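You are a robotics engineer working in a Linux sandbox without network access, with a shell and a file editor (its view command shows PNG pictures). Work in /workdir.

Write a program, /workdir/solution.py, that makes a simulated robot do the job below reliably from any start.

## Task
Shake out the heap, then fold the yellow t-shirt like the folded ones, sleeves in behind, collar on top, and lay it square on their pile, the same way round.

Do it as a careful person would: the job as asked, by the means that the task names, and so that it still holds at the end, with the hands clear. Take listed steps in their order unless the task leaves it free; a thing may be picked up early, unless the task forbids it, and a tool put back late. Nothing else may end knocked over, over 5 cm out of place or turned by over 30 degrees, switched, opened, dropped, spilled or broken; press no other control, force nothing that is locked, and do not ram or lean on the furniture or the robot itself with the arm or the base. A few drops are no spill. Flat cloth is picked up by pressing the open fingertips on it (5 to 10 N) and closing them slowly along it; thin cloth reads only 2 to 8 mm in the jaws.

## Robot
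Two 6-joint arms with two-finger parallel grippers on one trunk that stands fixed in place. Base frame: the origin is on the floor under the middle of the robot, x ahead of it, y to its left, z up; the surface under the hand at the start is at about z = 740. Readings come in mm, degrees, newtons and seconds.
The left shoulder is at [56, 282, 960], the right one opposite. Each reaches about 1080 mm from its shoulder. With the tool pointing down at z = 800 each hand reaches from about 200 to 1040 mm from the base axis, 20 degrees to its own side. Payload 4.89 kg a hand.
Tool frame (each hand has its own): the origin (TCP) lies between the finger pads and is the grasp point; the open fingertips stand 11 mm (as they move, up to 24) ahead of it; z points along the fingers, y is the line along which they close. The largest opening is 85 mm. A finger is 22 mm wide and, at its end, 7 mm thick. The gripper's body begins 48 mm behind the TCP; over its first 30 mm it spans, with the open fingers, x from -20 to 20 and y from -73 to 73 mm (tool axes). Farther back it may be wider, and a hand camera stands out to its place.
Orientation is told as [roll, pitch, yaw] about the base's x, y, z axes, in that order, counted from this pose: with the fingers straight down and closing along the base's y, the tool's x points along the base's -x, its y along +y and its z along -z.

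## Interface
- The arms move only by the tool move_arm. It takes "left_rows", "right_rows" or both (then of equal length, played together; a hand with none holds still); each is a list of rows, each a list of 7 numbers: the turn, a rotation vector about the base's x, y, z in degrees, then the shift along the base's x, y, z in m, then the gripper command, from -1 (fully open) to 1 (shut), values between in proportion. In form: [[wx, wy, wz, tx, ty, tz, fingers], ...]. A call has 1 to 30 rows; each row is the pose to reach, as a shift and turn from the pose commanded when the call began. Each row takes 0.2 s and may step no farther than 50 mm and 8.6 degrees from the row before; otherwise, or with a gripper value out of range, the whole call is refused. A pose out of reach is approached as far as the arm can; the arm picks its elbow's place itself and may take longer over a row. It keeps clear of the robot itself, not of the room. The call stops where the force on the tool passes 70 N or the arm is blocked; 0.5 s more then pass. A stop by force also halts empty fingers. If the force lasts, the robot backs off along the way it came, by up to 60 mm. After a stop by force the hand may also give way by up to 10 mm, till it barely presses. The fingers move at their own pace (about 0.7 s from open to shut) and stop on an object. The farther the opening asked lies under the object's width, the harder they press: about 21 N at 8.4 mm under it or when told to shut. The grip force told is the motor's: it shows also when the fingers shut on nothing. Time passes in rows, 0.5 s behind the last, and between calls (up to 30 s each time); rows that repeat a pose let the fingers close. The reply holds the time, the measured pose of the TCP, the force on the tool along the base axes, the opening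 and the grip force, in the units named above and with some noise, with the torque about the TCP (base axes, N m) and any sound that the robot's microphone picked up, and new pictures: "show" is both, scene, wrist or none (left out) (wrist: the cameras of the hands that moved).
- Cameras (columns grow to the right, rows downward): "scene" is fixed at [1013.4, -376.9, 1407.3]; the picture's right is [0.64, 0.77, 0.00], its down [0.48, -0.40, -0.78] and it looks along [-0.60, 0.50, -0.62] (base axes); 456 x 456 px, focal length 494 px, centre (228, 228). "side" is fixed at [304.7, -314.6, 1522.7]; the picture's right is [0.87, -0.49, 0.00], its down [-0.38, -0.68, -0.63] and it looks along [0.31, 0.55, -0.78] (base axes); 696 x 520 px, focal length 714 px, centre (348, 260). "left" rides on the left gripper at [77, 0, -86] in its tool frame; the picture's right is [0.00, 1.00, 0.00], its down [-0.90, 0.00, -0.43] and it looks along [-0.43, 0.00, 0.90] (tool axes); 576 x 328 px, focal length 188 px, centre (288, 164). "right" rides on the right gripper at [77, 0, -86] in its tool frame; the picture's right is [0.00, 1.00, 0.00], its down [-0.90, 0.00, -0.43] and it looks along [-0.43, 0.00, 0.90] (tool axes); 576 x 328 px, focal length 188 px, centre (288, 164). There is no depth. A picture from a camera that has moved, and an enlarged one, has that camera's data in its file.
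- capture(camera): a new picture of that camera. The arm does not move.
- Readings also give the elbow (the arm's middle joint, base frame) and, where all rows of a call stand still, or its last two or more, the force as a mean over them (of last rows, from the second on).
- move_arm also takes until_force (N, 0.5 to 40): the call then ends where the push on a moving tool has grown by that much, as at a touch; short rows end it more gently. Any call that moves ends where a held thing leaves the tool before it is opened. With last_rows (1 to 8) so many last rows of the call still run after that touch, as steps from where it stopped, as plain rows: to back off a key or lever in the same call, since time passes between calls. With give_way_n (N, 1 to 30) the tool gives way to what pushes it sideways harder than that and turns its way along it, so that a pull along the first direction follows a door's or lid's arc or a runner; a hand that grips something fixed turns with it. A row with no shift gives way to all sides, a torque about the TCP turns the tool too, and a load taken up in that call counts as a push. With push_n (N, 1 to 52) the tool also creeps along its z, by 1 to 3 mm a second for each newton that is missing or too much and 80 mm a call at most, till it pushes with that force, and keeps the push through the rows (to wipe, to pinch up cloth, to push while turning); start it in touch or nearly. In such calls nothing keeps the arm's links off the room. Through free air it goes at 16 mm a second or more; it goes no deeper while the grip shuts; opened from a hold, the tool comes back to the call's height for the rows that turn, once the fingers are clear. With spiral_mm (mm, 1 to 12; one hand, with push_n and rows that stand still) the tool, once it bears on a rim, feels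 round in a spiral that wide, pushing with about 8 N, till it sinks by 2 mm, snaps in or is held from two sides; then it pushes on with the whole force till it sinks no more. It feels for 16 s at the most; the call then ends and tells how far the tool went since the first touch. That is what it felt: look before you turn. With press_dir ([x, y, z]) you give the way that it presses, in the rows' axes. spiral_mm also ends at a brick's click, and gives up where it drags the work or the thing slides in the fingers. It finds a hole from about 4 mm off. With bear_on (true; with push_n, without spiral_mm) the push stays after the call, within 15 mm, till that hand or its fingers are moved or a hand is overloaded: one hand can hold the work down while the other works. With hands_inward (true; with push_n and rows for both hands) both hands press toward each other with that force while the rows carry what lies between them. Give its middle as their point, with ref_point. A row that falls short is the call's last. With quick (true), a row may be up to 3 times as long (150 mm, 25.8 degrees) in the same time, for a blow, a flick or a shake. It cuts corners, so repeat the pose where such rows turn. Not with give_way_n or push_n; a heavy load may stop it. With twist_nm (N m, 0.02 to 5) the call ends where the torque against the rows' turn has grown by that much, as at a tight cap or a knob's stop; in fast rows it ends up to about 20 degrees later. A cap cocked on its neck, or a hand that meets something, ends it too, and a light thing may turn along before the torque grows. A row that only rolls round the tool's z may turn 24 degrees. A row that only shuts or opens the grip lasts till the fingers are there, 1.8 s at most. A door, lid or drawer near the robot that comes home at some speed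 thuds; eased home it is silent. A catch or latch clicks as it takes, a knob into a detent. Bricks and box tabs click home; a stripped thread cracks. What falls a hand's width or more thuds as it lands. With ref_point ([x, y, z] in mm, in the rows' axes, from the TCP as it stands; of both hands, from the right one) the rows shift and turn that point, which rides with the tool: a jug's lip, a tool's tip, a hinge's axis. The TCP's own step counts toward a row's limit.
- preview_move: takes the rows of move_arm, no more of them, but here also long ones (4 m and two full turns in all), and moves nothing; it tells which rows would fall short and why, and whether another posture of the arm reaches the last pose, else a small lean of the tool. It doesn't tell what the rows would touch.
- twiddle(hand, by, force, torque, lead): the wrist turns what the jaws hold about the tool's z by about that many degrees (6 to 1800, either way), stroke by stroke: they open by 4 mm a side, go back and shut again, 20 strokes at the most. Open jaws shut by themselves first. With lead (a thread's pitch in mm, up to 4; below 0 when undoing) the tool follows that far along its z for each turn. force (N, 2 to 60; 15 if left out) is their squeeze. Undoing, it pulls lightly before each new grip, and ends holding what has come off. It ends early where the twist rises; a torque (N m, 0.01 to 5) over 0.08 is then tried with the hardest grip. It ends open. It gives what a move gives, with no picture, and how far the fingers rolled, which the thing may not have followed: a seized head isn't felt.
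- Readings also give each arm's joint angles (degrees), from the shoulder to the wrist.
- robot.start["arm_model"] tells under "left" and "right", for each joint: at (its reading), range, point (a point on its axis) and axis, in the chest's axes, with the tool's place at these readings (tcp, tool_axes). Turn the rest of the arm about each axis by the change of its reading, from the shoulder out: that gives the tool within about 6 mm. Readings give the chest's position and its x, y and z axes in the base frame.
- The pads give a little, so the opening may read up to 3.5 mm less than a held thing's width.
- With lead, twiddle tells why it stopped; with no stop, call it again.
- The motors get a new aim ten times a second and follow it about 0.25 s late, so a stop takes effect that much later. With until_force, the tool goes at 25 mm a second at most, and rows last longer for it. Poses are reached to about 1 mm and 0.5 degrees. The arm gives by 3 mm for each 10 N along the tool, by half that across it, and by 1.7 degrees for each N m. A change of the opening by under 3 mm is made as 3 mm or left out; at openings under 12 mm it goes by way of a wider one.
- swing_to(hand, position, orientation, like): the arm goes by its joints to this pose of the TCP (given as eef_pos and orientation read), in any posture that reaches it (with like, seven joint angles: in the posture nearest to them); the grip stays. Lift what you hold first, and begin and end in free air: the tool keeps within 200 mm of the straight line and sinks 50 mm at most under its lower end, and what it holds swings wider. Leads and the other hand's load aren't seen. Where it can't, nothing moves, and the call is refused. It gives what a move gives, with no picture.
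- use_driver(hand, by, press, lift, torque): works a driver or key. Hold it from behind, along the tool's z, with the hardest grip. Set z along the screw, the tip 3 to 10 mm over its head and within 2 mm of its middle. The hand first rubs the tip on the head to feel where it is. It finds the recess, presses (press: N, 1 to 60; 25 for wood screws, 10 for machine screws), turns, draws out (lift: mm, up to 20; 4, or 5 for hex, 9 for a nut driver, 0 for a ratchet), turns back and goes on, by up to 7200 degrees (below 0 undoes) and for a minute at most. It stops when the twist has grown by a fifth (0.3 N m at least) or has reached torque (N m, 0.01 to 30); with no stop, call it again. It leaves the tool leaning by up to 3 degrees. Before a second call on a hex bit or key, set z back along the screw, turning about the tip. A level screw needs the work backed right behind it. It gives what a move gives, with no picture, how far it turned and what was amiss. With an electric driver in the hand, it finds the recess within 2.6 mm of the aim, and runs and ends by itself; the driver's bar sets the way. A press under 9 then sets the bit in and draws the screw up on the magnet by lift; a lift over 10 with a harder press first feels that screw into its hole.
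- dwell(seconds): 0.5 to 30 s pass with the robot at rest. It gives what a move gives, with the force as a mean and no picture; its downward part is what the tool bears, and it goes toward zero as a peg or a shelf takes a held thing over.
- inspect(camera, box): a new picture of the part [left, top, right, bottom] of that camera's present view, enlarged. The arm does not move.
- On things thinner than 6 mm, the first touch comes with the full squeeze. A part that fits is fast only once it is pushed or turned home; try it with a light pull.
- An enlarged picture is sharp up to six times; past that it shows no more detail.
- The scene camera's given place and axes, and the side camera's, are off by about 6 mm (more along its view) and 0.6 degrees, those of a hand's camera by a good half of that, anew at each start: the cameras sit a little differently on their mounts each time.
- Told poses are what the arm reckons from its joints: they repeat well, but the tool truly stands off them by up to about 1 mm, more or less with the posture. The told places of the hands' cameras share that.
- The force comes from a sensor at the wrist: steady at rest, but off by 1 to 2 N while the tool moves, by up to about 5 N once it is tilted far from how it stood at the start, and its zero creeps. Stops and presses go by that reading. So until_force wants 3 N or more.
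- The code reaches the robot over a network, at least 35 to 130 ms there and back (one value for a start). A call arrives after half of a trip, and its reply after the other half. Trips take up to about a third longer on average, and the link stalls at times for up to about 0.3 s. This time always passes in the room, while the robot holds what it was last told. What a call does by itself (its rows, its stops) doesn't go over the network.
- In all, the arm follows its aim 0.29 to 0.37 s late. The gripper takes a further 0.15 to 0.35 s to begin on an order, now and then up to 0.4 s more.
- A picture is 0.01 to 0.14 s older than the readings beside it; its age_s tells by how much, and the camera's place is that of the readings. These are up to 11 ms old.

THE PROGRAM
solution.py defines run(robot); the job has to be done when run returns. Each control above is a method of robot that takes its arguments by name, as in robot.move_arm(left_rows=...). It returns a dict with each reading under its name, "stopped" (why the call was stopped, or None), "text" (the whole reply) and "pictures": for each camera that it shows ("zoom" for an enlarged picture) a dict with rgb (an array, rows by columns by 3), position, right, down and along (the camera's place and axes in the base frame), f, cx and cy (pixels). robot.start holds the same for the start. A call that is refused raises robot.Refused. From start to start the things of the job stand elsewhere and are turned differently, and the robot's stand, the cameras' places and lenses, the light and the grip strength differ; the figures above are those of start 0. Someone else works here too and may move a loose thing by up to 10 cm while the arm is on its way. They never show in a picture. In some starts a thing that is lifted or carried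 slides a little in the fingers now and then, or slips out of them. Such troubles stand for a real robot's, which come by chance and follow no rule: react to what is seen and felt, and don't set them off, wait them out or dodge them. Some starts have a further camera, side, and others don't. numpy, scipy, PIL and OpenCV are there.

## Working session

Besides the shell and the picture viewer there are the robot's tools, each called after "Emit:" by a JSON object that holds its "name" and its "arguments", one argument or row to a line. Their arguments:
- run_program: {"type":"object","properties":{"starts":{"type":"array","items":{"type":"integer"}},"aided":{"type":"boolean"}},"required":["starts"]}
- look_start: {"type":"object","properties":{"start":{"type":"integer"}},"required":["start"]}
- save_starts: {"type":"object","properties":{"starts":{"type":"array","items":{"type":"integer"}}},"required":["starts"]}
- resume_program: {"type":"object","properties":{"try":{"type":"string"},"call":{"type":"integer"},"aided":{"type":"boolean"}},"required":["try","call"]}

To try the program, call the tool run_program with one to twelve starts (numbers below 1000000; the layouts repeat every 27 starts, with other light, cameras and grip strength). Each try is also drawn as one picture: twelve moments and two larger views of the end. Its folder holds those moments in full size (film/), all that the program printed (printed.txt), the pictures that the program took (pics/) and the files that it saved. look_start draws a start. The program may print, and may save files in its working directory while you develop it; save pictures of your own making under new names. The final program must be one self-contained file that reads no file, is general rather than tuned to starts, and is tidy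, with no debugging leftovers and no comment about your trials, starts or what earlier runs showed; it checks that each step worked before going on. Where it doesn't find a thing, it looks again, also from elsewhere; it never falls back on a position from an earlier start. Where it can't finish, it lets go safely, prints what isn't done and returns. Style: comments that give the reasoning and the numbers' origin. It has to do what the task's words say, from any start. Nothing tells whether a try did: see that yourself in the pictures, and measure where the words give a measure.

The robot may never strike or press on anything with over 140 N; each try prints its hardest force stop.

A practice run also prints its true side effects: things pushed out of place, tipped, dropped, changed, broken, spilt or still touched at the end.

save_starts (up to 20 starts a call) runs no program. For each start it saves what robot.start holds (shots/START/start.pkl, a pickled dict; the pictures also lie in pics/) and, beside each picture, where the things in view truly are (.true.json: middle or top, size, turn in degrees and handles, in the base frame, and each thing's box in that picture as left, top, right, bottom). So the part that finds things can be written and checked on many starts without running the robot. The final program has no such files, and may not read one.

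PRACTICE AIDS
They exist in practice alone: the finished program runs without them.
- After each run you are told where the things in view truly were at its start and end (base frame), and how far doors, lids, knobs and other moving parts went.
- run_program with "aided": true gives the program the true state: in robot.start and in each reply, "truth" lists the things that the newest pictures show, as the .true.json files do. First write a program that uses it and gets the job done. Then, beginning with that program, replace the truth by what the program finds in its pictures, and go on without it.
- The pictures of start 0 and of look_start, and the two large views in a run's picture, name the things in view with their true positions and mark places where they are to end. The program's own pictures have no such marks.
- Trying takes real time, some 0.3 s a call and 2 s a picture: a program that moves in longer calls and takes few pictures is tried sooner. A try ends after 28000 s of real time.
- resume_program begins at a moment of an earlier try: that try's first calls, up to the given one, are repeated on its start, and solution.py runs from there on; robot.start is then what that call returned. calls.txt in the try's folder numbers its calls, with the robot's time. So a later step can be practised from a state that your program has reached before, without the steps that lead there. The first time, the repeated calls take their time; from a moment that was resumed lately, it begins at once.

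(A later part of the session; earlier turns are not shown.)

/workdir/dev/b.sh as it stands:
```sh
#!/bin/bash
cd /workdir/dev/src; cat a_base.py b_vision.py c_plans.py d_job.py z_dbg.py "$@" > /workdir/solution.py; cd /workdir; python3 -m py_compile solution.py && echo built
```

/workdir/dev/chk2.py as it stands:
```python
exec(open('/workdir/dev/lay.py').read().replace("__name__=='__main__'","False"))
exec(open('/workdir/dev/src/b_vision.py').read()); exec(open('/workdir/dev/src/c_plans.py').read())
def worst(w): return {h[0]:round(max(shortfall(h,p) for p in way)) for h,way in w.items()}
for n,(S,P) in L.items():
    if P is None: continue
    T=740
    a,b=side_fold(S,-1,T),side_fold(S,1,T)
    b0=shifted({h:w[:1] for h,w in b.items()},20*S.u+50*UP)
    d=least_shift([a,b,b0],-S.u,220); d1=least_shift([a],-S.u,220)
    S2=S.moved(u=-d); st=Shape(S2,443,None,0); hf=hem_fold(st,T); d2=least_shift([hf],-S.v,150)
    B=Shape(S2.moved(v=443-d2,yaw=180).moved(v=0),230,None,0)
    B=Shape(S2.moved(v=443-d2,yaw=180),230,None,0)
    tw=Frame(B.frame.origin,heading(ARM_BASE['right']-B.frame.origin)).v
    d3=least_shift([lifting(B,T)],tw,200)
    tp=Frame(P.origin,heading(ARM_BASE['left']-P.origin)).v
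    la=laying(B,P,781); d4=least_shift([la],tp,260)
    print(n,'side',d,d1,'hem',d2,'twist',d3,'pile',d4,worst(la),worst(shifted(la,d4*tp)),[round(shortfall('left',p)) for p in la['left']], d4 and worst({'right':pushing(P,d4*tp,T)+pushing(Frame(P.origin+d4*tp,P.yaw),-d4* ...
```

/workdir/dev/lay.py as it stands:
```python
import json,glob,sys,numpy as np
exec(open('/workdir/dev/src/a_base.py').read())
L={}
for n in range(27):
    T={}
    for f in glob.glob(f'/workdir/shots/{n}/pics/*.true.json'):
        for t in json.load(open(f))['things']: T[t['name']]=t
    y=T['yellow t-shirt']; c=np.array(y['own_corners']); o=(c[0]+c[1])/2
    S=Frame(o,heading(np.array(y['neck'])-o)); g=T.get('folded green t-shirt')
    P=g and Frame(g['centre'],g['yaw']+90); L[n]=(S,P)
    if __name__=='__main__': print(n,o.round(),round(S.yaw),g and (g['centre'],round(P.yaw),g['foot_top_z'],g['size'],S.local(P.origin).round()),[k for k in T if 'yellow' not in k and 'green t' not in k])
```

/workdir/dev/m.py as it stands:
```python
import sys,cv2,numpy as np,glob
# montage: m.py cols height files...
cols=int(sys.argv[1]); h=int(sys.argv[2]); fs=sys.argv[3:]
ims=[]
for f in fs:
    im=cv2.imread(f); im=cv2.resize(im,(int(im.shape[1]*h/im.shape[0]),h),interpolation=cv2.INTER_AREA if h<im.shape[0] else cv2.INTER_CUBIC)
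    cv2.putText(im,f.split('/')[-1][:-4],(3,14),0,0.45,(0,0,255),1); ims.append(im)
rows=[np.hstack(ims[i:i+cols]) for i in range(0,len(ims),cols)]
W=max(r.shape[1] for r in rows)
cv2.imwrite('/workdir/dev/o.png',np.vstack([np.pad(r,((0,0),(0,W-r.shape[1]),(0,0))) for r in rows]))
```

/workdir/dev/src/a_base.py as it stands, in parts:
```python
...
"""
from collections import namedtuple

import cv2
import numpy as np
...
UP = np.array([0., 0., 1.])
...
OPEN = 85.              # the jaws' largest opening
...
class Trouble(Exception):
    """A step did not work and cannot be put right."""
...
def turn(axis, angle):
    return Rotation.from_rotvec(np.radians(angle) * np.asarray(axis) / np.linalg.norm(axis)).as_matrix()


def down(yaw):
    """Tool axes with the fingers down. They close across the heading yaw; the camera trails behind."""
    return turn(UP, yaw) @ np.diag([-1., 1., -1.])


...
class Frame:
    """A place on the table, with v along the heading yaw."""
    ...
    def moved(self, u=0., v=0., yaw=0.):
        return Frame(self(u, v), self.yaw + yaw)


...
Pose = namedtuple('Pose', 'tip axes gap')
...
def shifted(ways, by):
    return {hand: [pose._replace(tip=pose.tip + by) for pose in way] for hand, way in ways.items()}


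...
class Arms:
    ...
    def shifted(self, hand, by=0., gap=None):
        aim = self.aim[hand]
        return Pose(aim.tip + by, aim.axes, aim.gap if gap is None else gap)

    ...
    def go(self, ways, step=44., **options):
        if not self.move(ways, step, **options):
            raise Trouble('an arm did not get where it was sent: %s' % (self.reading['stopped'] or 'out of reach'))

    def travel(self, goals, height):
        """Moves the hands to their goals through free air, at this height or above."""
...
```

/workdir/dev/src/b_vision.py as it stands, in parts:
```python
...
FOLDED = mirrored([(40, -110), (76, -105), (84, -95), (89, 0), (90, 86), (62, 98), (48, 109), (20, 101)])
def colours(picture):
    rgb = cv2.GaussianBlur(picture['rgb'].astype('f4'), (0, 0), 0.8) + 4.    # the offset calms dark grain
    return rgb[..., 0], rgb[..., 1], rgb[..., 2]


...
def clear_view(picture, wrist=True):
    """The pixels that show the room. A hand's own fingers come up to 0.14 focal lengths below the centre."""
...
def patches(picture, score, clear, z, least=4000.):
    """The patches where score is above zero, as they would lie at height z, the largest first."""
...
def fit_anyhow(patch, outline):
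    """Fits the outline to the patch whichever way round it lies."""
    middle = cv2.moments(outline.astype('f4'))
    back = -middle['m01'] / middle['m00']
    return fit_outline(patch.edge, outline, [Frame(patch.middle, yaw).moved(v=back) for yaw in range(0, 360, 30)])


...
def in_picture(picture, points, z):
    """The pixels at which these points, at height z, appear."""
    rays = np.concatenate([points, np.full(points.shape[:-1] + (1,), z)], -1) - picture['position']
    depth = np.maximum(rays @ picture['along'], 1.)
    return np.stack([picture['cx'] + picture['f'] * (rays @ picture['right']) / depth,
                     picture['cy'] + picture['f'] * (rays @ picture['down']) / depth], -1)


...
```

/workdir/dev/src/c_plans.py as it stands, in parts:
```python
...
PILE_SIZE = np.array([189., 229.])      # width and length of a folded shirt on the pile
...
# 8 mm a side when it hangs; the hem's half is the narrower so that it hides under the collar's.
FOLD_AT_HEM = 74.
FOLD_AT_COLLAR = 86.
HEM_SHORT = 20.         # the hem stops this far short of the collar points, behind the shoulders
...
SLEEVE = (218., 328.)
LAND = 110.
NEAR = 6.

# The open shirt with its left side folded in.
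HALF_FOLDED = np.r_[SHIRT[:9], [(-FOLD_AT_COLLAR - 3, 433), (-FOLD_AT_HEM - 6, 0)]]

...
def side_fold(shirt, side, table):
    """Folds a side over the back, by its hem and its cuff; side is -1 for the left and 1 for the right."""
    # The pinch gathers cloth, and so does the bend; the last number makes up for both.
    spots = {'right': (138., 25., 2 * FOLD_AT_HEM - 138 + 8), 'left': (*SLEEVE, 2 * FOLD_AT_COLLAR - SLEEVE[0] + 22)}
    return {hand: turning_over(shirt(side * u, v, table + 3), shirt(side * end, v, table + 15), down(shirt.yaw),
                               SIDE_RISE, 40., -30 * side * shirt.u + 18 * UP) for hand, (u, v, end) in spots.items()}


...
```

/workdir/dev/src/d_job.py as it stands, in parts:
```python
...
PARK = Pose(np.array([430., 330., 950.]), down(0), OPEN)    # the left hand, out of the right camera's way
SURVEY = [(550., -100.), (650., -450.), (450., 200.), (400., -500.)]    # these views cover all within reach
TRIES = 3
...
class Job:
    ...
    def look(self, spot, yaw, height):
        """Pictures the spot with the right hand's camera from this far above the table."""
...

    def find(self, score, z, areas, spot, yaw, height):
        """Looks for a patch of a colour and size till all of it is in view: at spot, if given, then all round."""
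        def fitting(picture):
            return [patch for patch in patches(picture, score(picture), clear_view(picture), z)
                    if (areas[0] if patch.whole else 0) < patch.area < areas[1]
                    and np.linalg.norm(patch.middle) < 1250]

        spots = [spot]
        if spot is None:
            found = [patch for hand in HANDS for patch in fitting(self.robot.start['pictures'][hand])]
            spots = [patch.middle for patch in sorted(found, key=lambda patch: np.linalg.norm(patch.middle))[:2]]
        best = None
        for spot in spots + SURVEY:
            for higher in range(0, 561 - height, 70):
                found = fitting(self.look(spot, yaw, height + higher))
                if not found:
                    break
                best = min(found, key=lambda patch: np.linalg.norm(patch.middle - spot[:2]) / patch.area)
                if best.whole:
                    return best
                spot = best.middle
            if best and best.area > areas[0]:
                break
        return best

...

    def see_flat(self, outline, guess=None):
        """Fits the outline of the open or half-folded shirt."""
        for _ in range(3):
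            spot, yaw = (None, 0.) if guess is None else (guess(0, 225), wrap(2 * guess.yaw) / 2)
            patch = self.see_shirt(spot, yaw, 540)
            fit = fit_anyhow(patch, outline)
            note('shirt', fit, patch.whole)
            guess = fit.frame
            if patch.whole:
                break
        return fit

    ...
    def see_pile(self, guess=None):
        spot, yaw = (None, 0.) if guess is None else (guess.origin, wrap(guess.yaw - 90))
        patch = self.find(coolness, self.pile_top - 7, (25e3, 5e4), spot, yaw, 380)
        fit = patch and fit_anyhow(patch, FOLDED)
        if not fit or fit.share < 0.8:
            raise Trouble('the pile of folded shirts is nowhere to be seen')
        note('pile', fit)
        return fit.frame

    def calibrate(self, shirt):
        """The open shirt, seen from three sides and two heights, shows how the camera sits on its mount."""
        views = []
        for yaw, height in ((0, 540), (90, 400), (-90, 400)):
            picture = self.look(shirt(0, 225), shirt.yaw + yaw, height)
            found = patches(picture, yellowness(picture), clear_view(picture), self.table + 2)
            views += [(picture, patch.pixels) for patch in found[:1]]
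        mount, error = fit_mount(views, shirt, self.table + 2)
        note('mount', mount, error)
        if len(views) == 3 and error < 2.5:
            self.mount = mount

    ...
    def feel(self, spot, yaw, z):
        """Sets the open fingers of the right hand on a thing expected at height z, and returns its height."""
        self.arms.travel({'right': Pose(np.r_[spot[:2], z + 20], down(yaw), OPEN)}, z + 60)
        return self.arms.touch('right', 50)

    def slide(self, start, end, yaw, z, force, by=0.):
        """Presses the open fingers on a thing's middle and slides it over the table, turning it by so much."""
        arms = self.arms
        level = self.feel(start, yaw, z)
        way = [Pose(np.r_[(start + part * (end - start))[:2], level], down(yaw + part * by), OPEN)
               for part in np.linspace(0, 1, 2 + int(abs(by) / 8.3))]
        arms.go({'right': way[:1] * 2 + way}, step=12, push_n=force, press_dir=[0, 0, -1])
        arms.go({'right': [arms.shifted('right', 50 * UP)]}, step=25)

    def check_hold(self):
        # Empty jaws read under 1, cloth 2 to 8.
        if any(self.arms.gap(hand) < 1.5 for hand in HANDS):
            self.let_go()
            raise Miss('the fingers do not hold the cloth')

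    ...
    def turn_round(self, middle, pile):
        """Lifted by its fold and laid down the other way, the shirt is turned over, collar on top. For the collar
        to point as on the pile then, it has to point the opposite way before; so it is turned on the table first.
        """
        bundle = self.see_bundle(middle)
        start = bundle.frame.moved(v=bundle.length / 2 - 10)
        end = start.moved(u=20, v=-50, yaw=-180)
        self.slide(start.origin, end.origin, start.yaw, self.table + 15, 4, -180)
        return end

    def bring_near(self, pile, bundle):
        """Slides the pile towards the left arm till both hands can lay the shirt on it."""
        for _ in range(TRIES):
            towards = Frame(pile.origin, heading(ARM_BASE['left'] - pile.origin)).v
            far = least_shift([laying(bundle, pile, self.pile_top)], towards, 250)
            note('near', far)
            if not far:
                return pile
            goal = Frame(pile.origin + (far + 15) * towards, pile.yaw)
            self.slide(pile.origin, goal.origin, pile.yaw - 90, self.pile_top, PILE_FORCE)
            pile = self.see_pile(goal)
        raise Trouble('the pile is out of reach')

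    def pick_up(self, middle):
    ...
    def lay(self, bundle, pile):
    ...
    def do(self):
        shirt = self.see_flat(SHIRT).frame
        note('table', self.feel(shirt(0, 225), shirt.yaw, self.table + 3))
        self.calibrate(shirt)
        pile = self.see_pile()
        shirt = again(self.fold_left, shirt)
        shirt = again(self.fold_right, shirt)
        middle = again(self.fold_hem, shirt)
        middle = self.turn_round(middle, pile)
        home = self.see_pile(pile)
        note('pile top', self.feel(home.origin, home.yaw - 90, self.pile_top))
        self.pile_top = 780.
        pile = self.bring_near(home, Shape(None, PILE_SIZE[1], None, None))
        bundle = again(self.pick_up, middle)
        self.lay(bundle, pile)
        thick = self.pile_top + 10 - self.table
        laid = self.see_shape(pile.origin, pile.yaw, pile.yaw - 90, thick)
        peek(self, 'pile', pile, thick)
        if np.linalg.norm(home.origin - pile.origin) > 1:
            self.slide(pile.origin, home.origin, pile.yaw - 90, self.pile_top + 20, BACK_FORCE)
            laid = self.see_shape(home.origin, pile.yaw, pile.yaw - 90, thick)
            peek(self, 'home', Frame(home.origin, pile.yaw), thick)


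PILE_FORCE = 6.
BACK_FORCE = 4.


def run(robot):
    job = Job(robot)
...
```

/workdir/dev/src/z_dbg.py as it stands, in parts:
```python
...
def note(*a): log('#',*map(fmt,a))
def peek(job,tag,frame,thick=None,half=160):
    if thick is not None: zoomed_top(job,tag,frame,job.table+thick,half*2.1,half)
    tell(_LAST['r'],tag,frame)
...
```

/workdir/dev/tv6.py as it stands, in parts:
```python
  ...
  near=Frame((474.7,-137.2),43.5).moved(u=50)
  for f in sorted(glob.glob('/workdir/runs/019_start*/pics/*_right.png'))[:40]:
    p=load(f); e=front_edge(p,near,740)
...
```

View /workdir/dev/o.png

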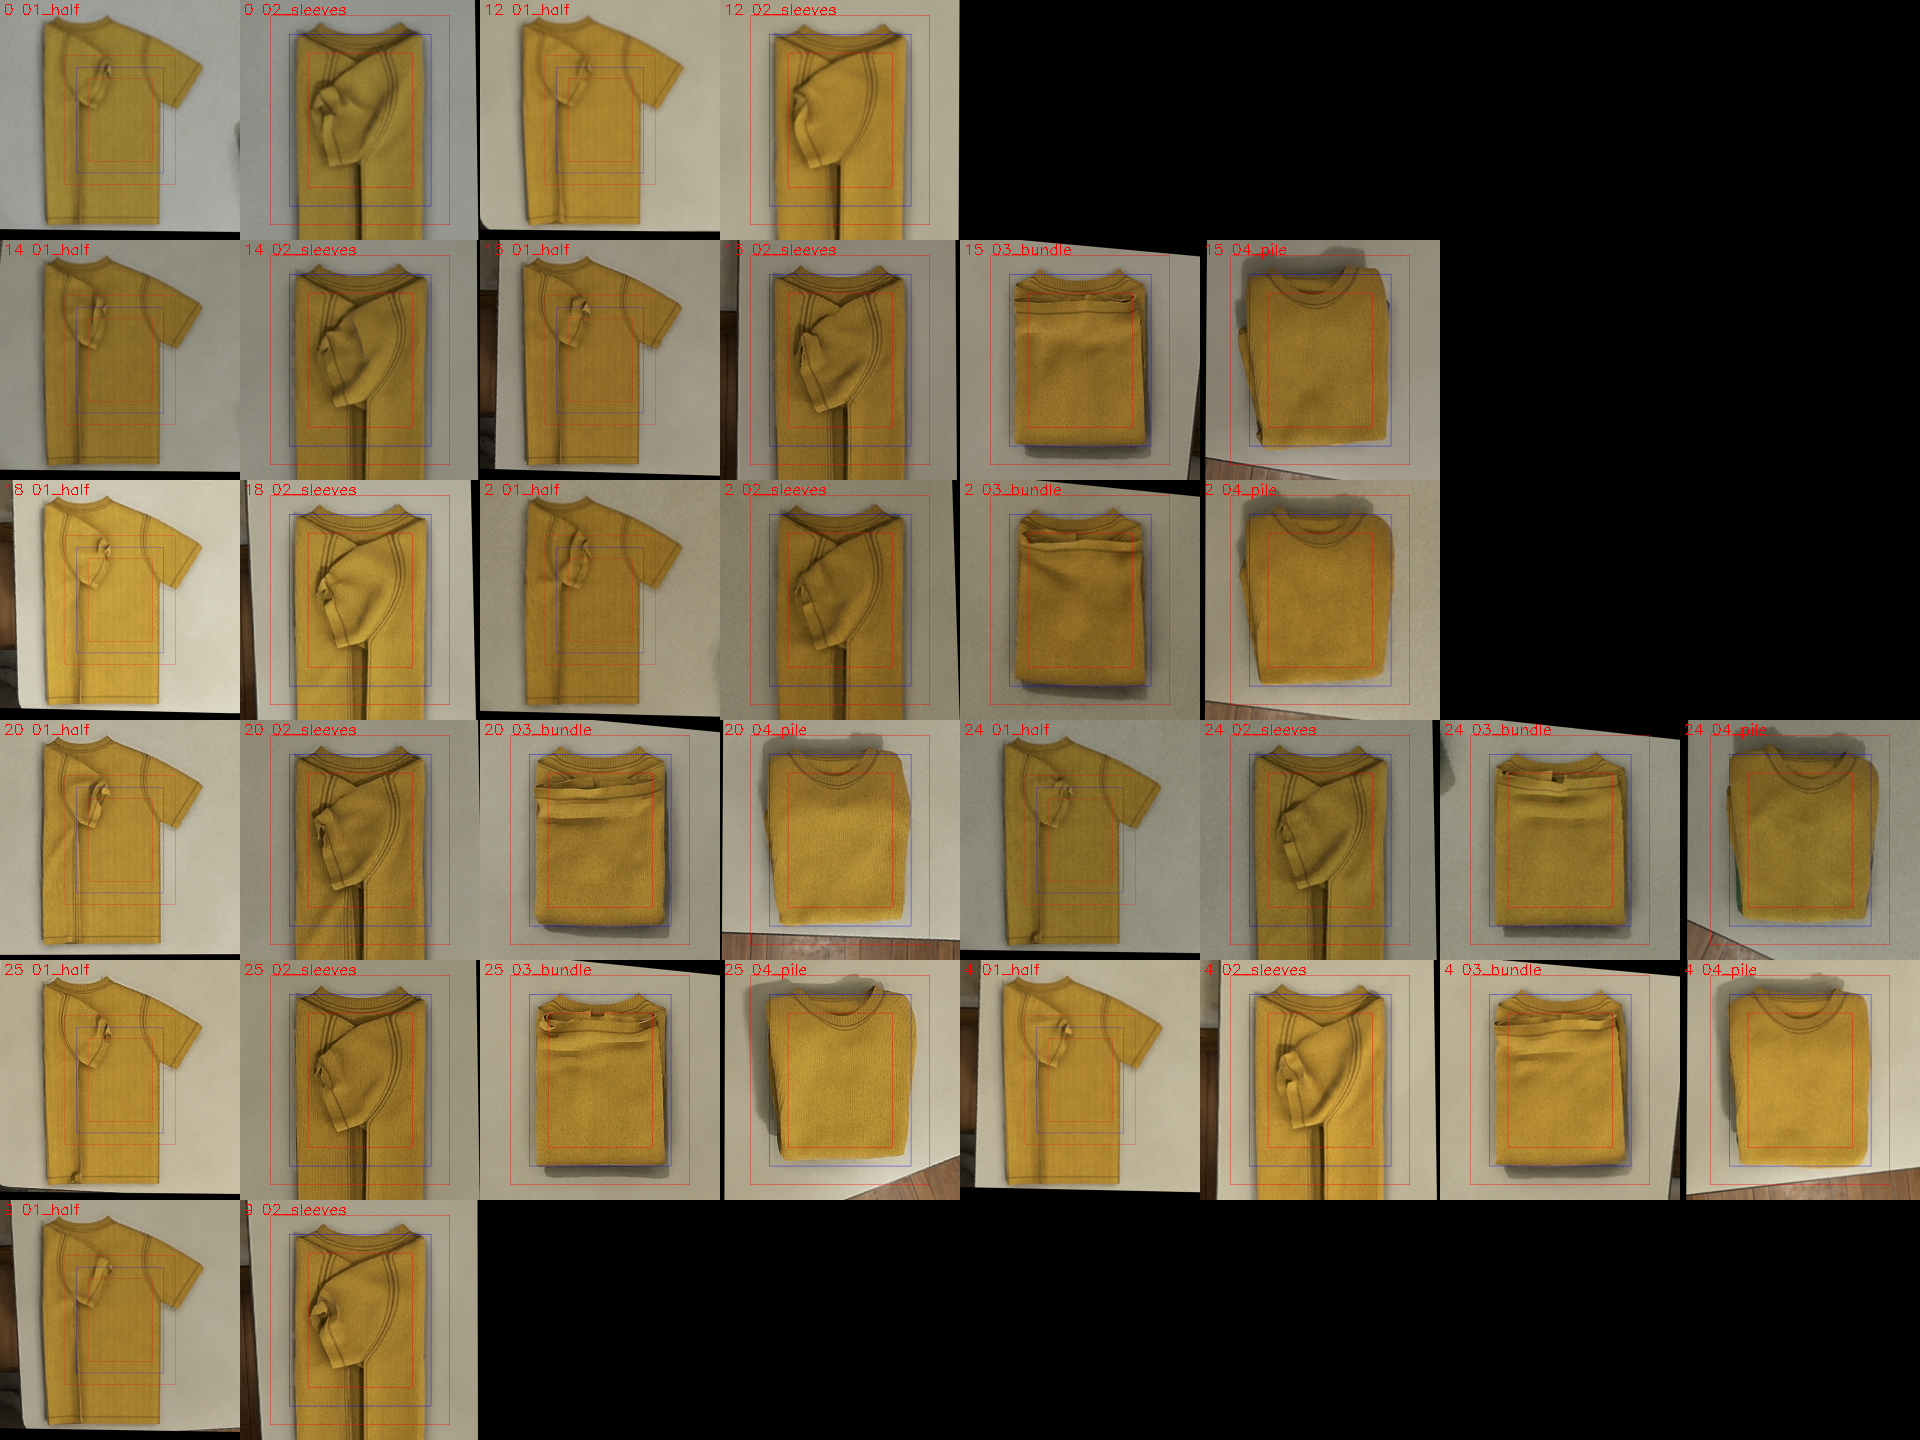

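```bash
cd /workdir; ls runs/023_start6/pics | head -50; grep -h -E "W (hang|pile)" runs/023_*/log.txt
```

```text
000_left.json
000_left.png
000_right.json
000_right.png
000_scene.json
000_scene.png
000_side.json
000_side.png
002_right.json
002_right.png
005_right.json
005_right.png
010_right.json
010_right.png
013_right.json
013_right.png
016_right.json
016_right.png
018_right.json
018_right.png
021_right.json
021_right.png
023_right.json
023_right.png
026_right.json
026_right.png
   W hang hem [-68, 97, 866] [28, 100, 857] slv [-43, 117, 892] [45, 108, 891] neck [-6, 132, 819] top 1056.0 box [-92, 129] [-97, 68] [70, 69] [84, 139] pile [-1.   0.7] -1.1 blue [13.8 11. ] -4.1
   W pile hem [-64, 58, 784] [28, 76, 787] slv [-52, 57, 795] [37, 55, 797] neck [-9, 119, 771] top 818.0 box [-97, 109] [-81, -104] [81, -102] [81, 124] pile [-1.   0.7] -1.1 blue [13.8 11. ] -4.1
   W hang hem [-47, 98, 868] [56, 105, 846] slv [-33, 113, 887] [40, 112, 885] neck [-6, 134, 822] top 1061.0 box [-96, 136] [-98, 76] [61, 55] [78, 131] pile [-1.   1.8] -1.0 blue [ 7.4 12.2] 2.0
   W pile hem [-49, 66, 785] [69, 68, 784] slv [-38, 68, 789] [34, 67, 791] neck [-1, 121, 772] top 820.0 box [-93, 114] [-81, -104] [82, -95] [88, 112] pile [-1.   1.8] -1.0 blue [ 7.4 12.2] 2.0
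   W hang hem [-40, 99, 869] [30, 101, 865] slv [-47, 113, 919] [53, 112, 898] neck [-6, 132, 825] top 1064.0 box [-95, 136] [-87, 68] [66, 62] [83, 132] pile [0.8 2.6] -0.7 blue [ 8.9 13. ] -3.7
   W pile hem [-37, 62, 783] [32, 62, 786] slv [-44, 36, 805] [50, 49, 805] neck [-8, 122, 772] top 821.0 box [-88, 118] [-80, -101] [78, -99] [73, 124] pile [0.8 2.6] -0.7 blue [ 8.9 13. ] -3.7
   W hang hem [-68, 92, 846] [37, 107, 843] slv [-43, 121, 895] [37, 115, 880] neck [16, 129, 824] top 1053.0 box [-83, 134] [-83, 64] [62, 58] [87, 121] pile [-1.5  0.6] -1.1 blue [29.9 -0.8] -4.1
   W pile hem [-70, 79, 793] [45, 81, 793] slv [-41, 57, 795] [37, 68, 796] neck [15, 119, 775] top 820.0 box [-93, 109] [-75, -98] [82, -100] [104, 104] pile [-1.5  0.6] -1.1 blue [29.9 -0.8] -4.1
   W hang hem [-52, 100, 848] [47, 97, 840] slv [-36, 120, 883] [41, 107, 884] neck [-2, 136, 824] top 1054.0 box [-86, 66] [70, 61] [96, 127] [-93, 140] pile [ 0.1 -1.2] -1.2 blue [5.6 6.1] -4.2
   W pile hem [-49, 84, 791] [55, 81, 785] slv [-39, 66, 798] [39, 63, 796] neck [0, 118, 773] top 818.0 box [-81, -98] [80, -97] [91, 116] [-100, 104] pile [-0.3 -2.2] -1.2 blue [5.6 6.1] -4.2
   W hang hem [-54, 97, 850] [34, 103, 853] slv [-55, 113, 904] [37, 119, 890] neck [-6, 132, 820] top 1056.0 box [-70, 53] [80, 69] [75, 130] [-92, 136] pile [-1.8  0.9] -1.4 blue [14.8 10.7] -3.4
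   W pile hem [-56, 82, 790] [42, 63, 786] slv [-54, 48, 799] [37, 57, 791] neck [-1, 119, 775] top 818.0 box [-82, -102] [75, -106] [88, 112] [-93, 109] pile [-1.8  0.9] -1.4 blue [14.8 10.7] -3.4
```

```bash
cd /workdir; python3 dev/m.py 2 400 runs/023_start6/pics/{000_right,018_right}.png; cat > dev/col.py <<'E'
import sys,glob,json,cv2,numpy as np,pickle
exec(open('/workdir/dev/src/a_base.py').read()); exec(open('/workdir/dev/src/b_vision.py').read())
def load(f):
    d=json.load(open(f[:-4]+'.json')); d['rgb']=cv2.imread(f)[:,:,::-1]; return d
if __name__=='__main__':
  for d in sorted(glob.glob('/workdir/shots/*'),key=lambda s:int(s.split('/')[-1])):
    out=[]
    for cam in ('right','scene'):
        f=d+f'/pics/000_{cam}.png'; T={t['name']:t for t in json.load(open(f[:-4]+'.true.json'))['things']}
        g=T.get('folded green t-shirt')
        if not g: continue
        p=load(f); x,y=in_picture(p,np.array(g['centre'][:2],float),780.).astype(int)
        if cam=='right' and not (3<x<570 and 3<y<185): continue
        r,gg,b=[float(np.median(c[y-2:y+3,x-2:x+3])) for c in colours(p)]
        out.append(f"{cam} rgb {r:.0f},{gg:.0f},{b:.0f} g-r {(gg-r)/gg:.2f} g-b {(gg-b)/gg:.2f}")
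    print(d.split('/')[-1],*out,sep=' | ')
E
python3 dev/col.py
```

```text
0 | scene rgb nan,nan,nan g-r nan g-b nan
1 | scene rgb nan,nan,nan g-r nan g-b nan
2 | scene rgb nan,nan,nan g-r nan g-b nan
3 | right rgb 86,124,88 g-r 0.31 g-b 0.29 | scene rgb nan,nan,nan g-r nan g-b nan
4 | scene rgb nan,nan,nan g-r nan g-b nan
5 | scene rgb nan,nan,nan g-r nan g-b nan
6 | scene rgb nan,nan,nan g-r nan g-b nan
7 | scene rgb nan,nan,nan g-r nan g-b nan
8 | scene rgb nan,nan,nan g-r nan g-b nan
9 | scene rgb nan,nan,nan g-r nan g-b nan
10 | scene rgb nan,nan,nan g-r nan g-b nan
11 | scene rgb nan,nan,nan g-r nan g-b nan
12 | scene rgb nan,nan,nan g-r nan g-b nan
13 | scene rgb nan,nan,nan g-r nan g-b nan
14 | scene rgb 92,120,94 g-r 0.23 g-b 0.22
15 | scene rgb nan,nan,nan g-r nan g-b nan
16 | scene rgb nan,nan,nan g-r nan g-b nan
17 | scene rgb nan,nan,nan g-r nan g-b nan
18 | scene rgb nan,nan,nan g-r nan g-b nan
19 | scene rgb nan,nan,nan g-r nan g-b nan
20 | scene rgb nan,nan,nan g-r nan g-b nan
21 | scene rgb nan,nan,nan g-r nan g-b nan
22 | scene rgb nan,nan,nan g-r nan g-b nan
23
24 | scene rgb nan,nan,nan g-r nan g-b nan
25 | scene rgb 190,183,164 g-r -0.04 g-b 0.10
26 | right rgb 73,111,78 g-r 0.34 g-b 0.29 | scene rgb nan,nan,nan g-r nan g-b nan
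50 | scene rgb nan,nan,nan g-r nan g-b nan
77
104 | scene rgb nan,nan,nan g-r nan g-b nan
1031 | scene rgb nan,nan,nan g-r nan g-b nan
5003
20011 | scene rgb nan,nan,nan g-r nan g-b nan
77777 | scene rgb 94,138,102 g-r 0.32 g-b 0.26
123456 | scene rgb nan,nan,nan g-r nan g-b nan
250001 | scene rgb nan,nan,nan g-r nan g-b nan
400003 | scene rgb 75,117,89 g-r 0.36 g-b 0.24
555555 | scene rgb nan,nan,nan g-r nan g-b nan
700001 | scene rgb nan,nan,nan g-r nan g-b nan
850000 | scene rgb nan,nan,nan g-r nan g-b nan
999999 | scene rgb nan,nan,nan g-r nan g-b nan
numpy/_core/fromnumeric.py:3860: RuntimeWarning: Mean of empty slice.
  return _methods._mean(a, axis=axis, dtype=dtype,
numpy/_core/_methods.py:144: RuntimeWarning: invalid value encountered in divide
  ret = ret.dtype.type(ret / rcount)
```

View /workdir/dev/o.png

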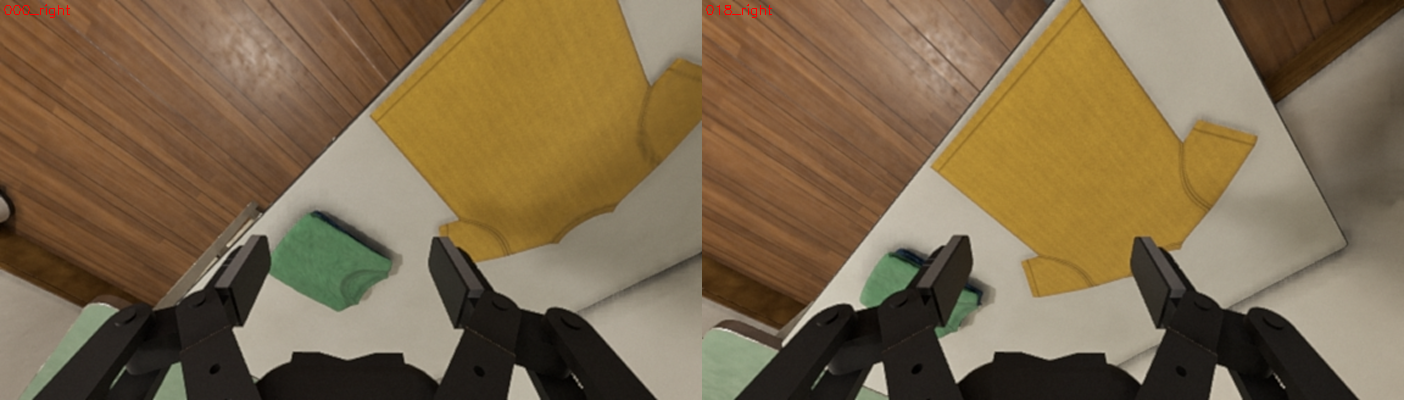

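```bash
cd /workdir; cat > dev/col2.py <<'E'
exec(open('/workdir/dev/col.py').read().split("if __name__")[0]); exec(open('/workdir/dev/lay.py').read().replace("__name__=='__main__'","False"))
for d in sys.argv[1:]:
    n=int(d.split('start')[-1]); S,P=L[n%27]
    if P is None: P=Frame((830,-470),45)
    for f in sorted(glob.glob(d+'/pics/*_right.png'))[1:12]:
        p=load(f); x,y=in_picture(p,P(-30,-30)[:2],780.).astype(int)
        if not (5<x<570 and 5<y<180): continue
        C=colours(p); r,g,b=[float(np.median(c[y-4:y+5,x-4:x+5])) for c in C]
        x,y=in_picture(p,P(-140,0)[:2],740.).astype(int)
        if not (5<x<570 and 5<y<180): continue
        R,G,B=[float(np.median(c[y-4:y+5,x-4:x+5])) for c in C]
        print(n,f[-13:-10],f"rgb {r:.0f},{g:.0f},{b:.0f} g-r {(g-r)/g:.2f} g-b {(g-b)/g:.2f} | table {R:.0f},{G:.0f},{B:.0f} g-r {(G-R)/G:.2f} g-b {(G-B)/G:.2f}"); break
E
python3 dev/col2.py runs/023_* runs/022_*
```

```text
0 002 rgb 91,135,103 g-r 0.32 g-b 0.24 | table 177,178,172 g-r 0.01 g-b 0.03
12 005 rgb 99,141,96 g-r 0.29 g-b 0.32 | table 193,187,163 g-r -0.03 g-b 0.13
14 005 rgb 82,119,87 g-r 0.31 g-b 0.28 | table 163,161,149 g-r -0.01 g-b 0.08
15 005 rgb 81,115,81 g-r 0.29 g-b 0.30 | table 172,165,149 g-r -0.04 g-b 0.10
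18 005 rgb 115,160,114 g-r 0.28 g-b 0.29 | table 213,210,192 g-r -0.01 g-b 0.09
2 005 rgb 81,112,74 g-r 0.28 g-b 0.34 | table 162,153,128 g-r -0.05 g-b 0.16
20 005 rgb 93,132,93 g-r 0.29 g-b 0.30 | table 181,178,159 g-r -0.02 g-b 0.10
24 005 rgb 75,111,77 g-r 0.32 g-b 0.30 | table 151,150,135 g-r -0.01 g-b 0.10
25 005 rgb 92,128,85 g-r 0.28 g-b 0.33 | table 176,168,144 g-r -0.05 g-b 0.14
4 005 rgb 106,150,101 g-r 0.29 g-b 0.33 | table 211,202,174 g-r -0.04 g-b 0.14
6 005 rgb 91,126,90 g-r 0.28 g-b 0.29 | table 177,170,155 g-r -0.04 g-b 0.09
9 005 rgb 89,126,86 g-r 0.29 g-b 0.32 | table 178,170,150 g-r -0.05 g-b 0.12
111 002 rgb 98,131,88 g-r 0.25 g-b 0.32 | table 192,177,154 g-r -0.09 g-b 0.13
138 002 rgb 110,158,114 g-r 0.30 g-b 0.28 | table 203,205,190 g-r 0.01 g-b 0.07
165 002 rgb 100,142,102 g-r 0.30 g-b 0.28 | table 196,194,176 g-r -0.01 g-b 0.09
192 002 rgb 93,130,92 g-r 0.29 g-b 0.29 | table 183,178,162 g-r -0.03 g-b 0.09
219 002 rgb 87,120,79 g-r 0.27 g-b 0.34 | table 174,165,140 g-r -0.05 g-b 0.15
246 002 rgb 90,120,85 g-r 0.25 g-b 0.29 | table 179,165,147 g-r -0.08 g-b 0.11
273 002 rgb 100,141,102 g-r 0.29 g-b 0.27 | table 190,187,173 g-r -0.02 g-b 0.07
30 002 rgb 91,125,87 g-r 0.27 g-b 0.30 | table 178,167,146 g-r -0.06 g-b 0.12
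300 002 rgb 88,118,80 g-r 0.25 g-b 0.32 | table 173,161,139 g-r -0.08 g-b 0.14
327 002 rgb 108,151,104 g-r 0.29 g-b 0.31 | table 208,203,179 g-r -0.02 g-b 0.12
57 002 rgb 98,139,95 g-r 0.29 g-b 0.32 | table 192,187,164 g-r -0.03 g-b 0.12
84 002 rgb 99,135,96 g-r 0.26 g-b 0.29 | table 185,177,162 g-r -0.04 g-b 0.09
```

```bash
cd /workdir; python3 - <<'E'
import re
s=open('dev/src/c_plans.py').read()
s=s.replace("FOLD_AT_HEM = 74.\nFOLD_AT_COLLAR = 86.","FOLD_AT_HEM = {-1: 74., 1: 74.}\nFOLD_AT_COLLAR = {-1: 86., 1: 86.}")
s=s.replace("[(-FOLD_AT_COLLAR - 3, 433), (-FOLD_AT_HEM - 6, 0)]","[(-FOLD_AT_COLLAR[-1], 433), (-FOLD_AT_HEM[-1] - 6, 0)]")
s=s.replace("2 * FOLD_AT_HEM - 138","2 * FOLD_AT_HEM[side] - 138").replace("2 * FOLD_AT_COLLAR - SLEEVE","2 * FOLD_AT_COLLAR[side] - SLEEVE")
s=s.replace("NEAR = 6.","NEAR = 6.\nPULL_LEAN = 16.")
s+='''

def pushing(pile, by, table):
    """Pushes the pile along the table by its side, down at its lowest shirt, so that all on it rides along."""
    far = np.linalg.norm(by)
    ahead = by / far
    # The fingers point a little away from the robot: that lengthens the reach for a pull towards it, and
    # for a push the other way it gets the tips in under what overhangs.
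    face = pile.moved(yaw=-90)
    axes = turn(face.u, 30 if ahead @ face.v > 0 else PULL_LEAN) @ down(face.yaw)
    # They straddle the line through the pile's middle, so the pile does not turn. A finger is 22 wide.
    touch = pile(0, 0, table + 10) - ahead * (PILE_SIZE[0] / 2 + 11) / abs(ahead @ face.v)
    return [Pose(touch + along * ahead + up * UP, axes, OPEN)
            for along, up in ((-35, 80), (-35, 0), (far, 0), (far - 30, 5), (far - 35, 90))]
'''
open('dev/src/c_plans.py','w').write(s)

s=open('dev/src/d_job.py').read()
a=s.index("    def find("); b=s.index("    def see_flat(")
s=s[:a]+'''    def sightings(self, score, z, areas, spot, yaw, height):
        """Yields patches of a colour and size, each from as low a look as shows all of it.

        It looks at spot first, if that is given, and then wherever a survey from high up shows the colour.
        """
        def fitting(picture):
            return [patch for patch in patches(picture, score(picture), clear_view(picture), z)
                    if (areas[0] if patch.whole else 0) < patch.area < areas[1]
                    and np.linalg.norm(patch.middle) < 1250]

        surveyed = (patch.middle for view in SURVEY for patch in fitting(self.look(view, 0., 540))[:3])
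        for spot in chain([] if spot is None else [spot[:2]], surveyed):
            patch = None
            for now in range(height, 541, 80):
                found = fitting(self.look(spot, yaw, now))
                patch = min(found, key=lambda patch: np.linalg.norm(patch.middle - spot) / patch.area, default=None)
                if patch is None or patch.whole:
                    break
                spot = patch.middle
            if patch and patch.area > areas[0]:
                yield patch

    def see_shirt(self, spot, yaw, height, thick=2.):
        for patch in self.sightings(yellowness, self.table + thick, (15e3, 25e4), spot, yaw, height):
            self.last_seen = patch.edge, self.table + thick
            return patch
        raise Trouble('the yellow t-shirt is nowhere to be seen')

'''+s[b:]
a=s.index("        patch = self.find(coolness"); b=s.index("    def calibrate(")
s=s[:a]+'''        for patch in self.sightings(coolness, self.pile_top - 7, (25e3, 5e4), spot, yaw, 380):
            fit = fit_anyhow(patch, FOLDED)
            note('pile', fit)
            if fit.share > 0.8:
                return fit.frame
        raise Trouble('the pile of folded shirts is nowhere to be seen')

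'''+s[b:]
s=s.replace("SURVEY = [(550., -100.), (650., -450.), (450., 200.), (400., -500.)]","SURVEY = [(680., -200.), (380., -300.), (500., 150.), (650., -600.)]")
a=s.index("    def slide("); b=s.index("    def check_hold(")
s=s[:a]+'''    def push(self, pile, goal):
        way = pushing(pile, goal - pile.origin, self.table)
        self.arms.travel({'right': way[0]}, self.table + 110)
        self.arms.go({'right': way[1:]}, step=15)

'''+s[b:]
s=s.replace('''        self.slide(start.origin, end.origin, start.yaw, self.table + 15, 4, -180)
''','''        level = self.feel(start.origin, start.yaw, self.table + 15)
        way = [Pose(start.origin + part * (end.origin - start.origin) + level * UP, down(start.yaw - 180 * part), OPEN)
               for part in np.linspace(0, 1, 23)]
        self.arms.go({'right': way}, step=12, push_n=4, press_dir=[0, 0, -1])
        self.arms.go({'right': [self.arms.shifted('right', 50 * UP)]}, step=25)
''')
s=s.replace("            self.slide(pile.origin, goal.origin, pile.yaw - 90, self.pile_top, PILE_FORCE)\n","            self.push(pile, goal.origin)\n")
s=s.replace("            pile = self.see_pile(goal)\n","            pile = self.see_pile(goal)\n            peek(self, 'pulled', goal)\n")
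s=s.replace("self.slide(pile.origin, home.origin, pile.yaw - 90, self.pile_top + 20, BACK_FORCE)","self.push(pile, home.origin)")
s=s.replace("peek(self, 'home', Frame(home.origin, pile.yaw), thick)","peek(self, 'home', home, thick)")
s=s.replace("PILE_FORCE = 6.\nBACK_FORCE = 4.\n\n\n","")
open('dev/src/d_job.py','w').write(s)
s=open('dev/src/a_base.py').read()
s=s.replace("from collections import namedtuple\n","from collections import namedtuple\nfrom itertools import chain\n")
open('dev/src/a_base.py','w').write(s)
E
sed -i 's/^    print(n,.*/    print(n,d4,d4 and [round(shortfall("right",p)) for p in pushing(P,d4*tp,T)])/' dev/chk2.py; python3 dev/chk2.py | sort -k3 | awk '$3 ~ /^\[[0-9]/ || $3 ~ /^\[-[0-9],/ || $3 ~ /^\[-1[0-9],/'
```

```text
8 90.0 [-12, -17, -105, -85, -74]
12 70.0 [-15, -20, -92, -72, -62]
```

```bash
cd /workdir; cat > dev/src/v.py <<'E'
VARS=[{},dict(FOLD_AT_HEM={-1:76,1:62},LAND=100,NEAR=14),dict(FOLD_AT_HEM={-1:68,1:60},FOLD_AT_COLLAR={-1:86,1:88},LAND=100,NEAR=10),
 dict(FOLD_AT_HEM={-1:76,1:66},FOLD_AT_COLLAR={-1:80,1:88},LAND=90,NEAR=10,PULL_LEAN=22)]
E
dev/b.sh v.py; python3 -c "
print([l+27*k for l,k in zip([6,18,25,8,15,14,16,24,2,23,12,9],[0]*3+[1]*3+[2]*3+[3]*3)])"
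```

```text
built
[6, 18, 25, 35, 42, 41, 70, 78, 56, 104, 93, 90]
```

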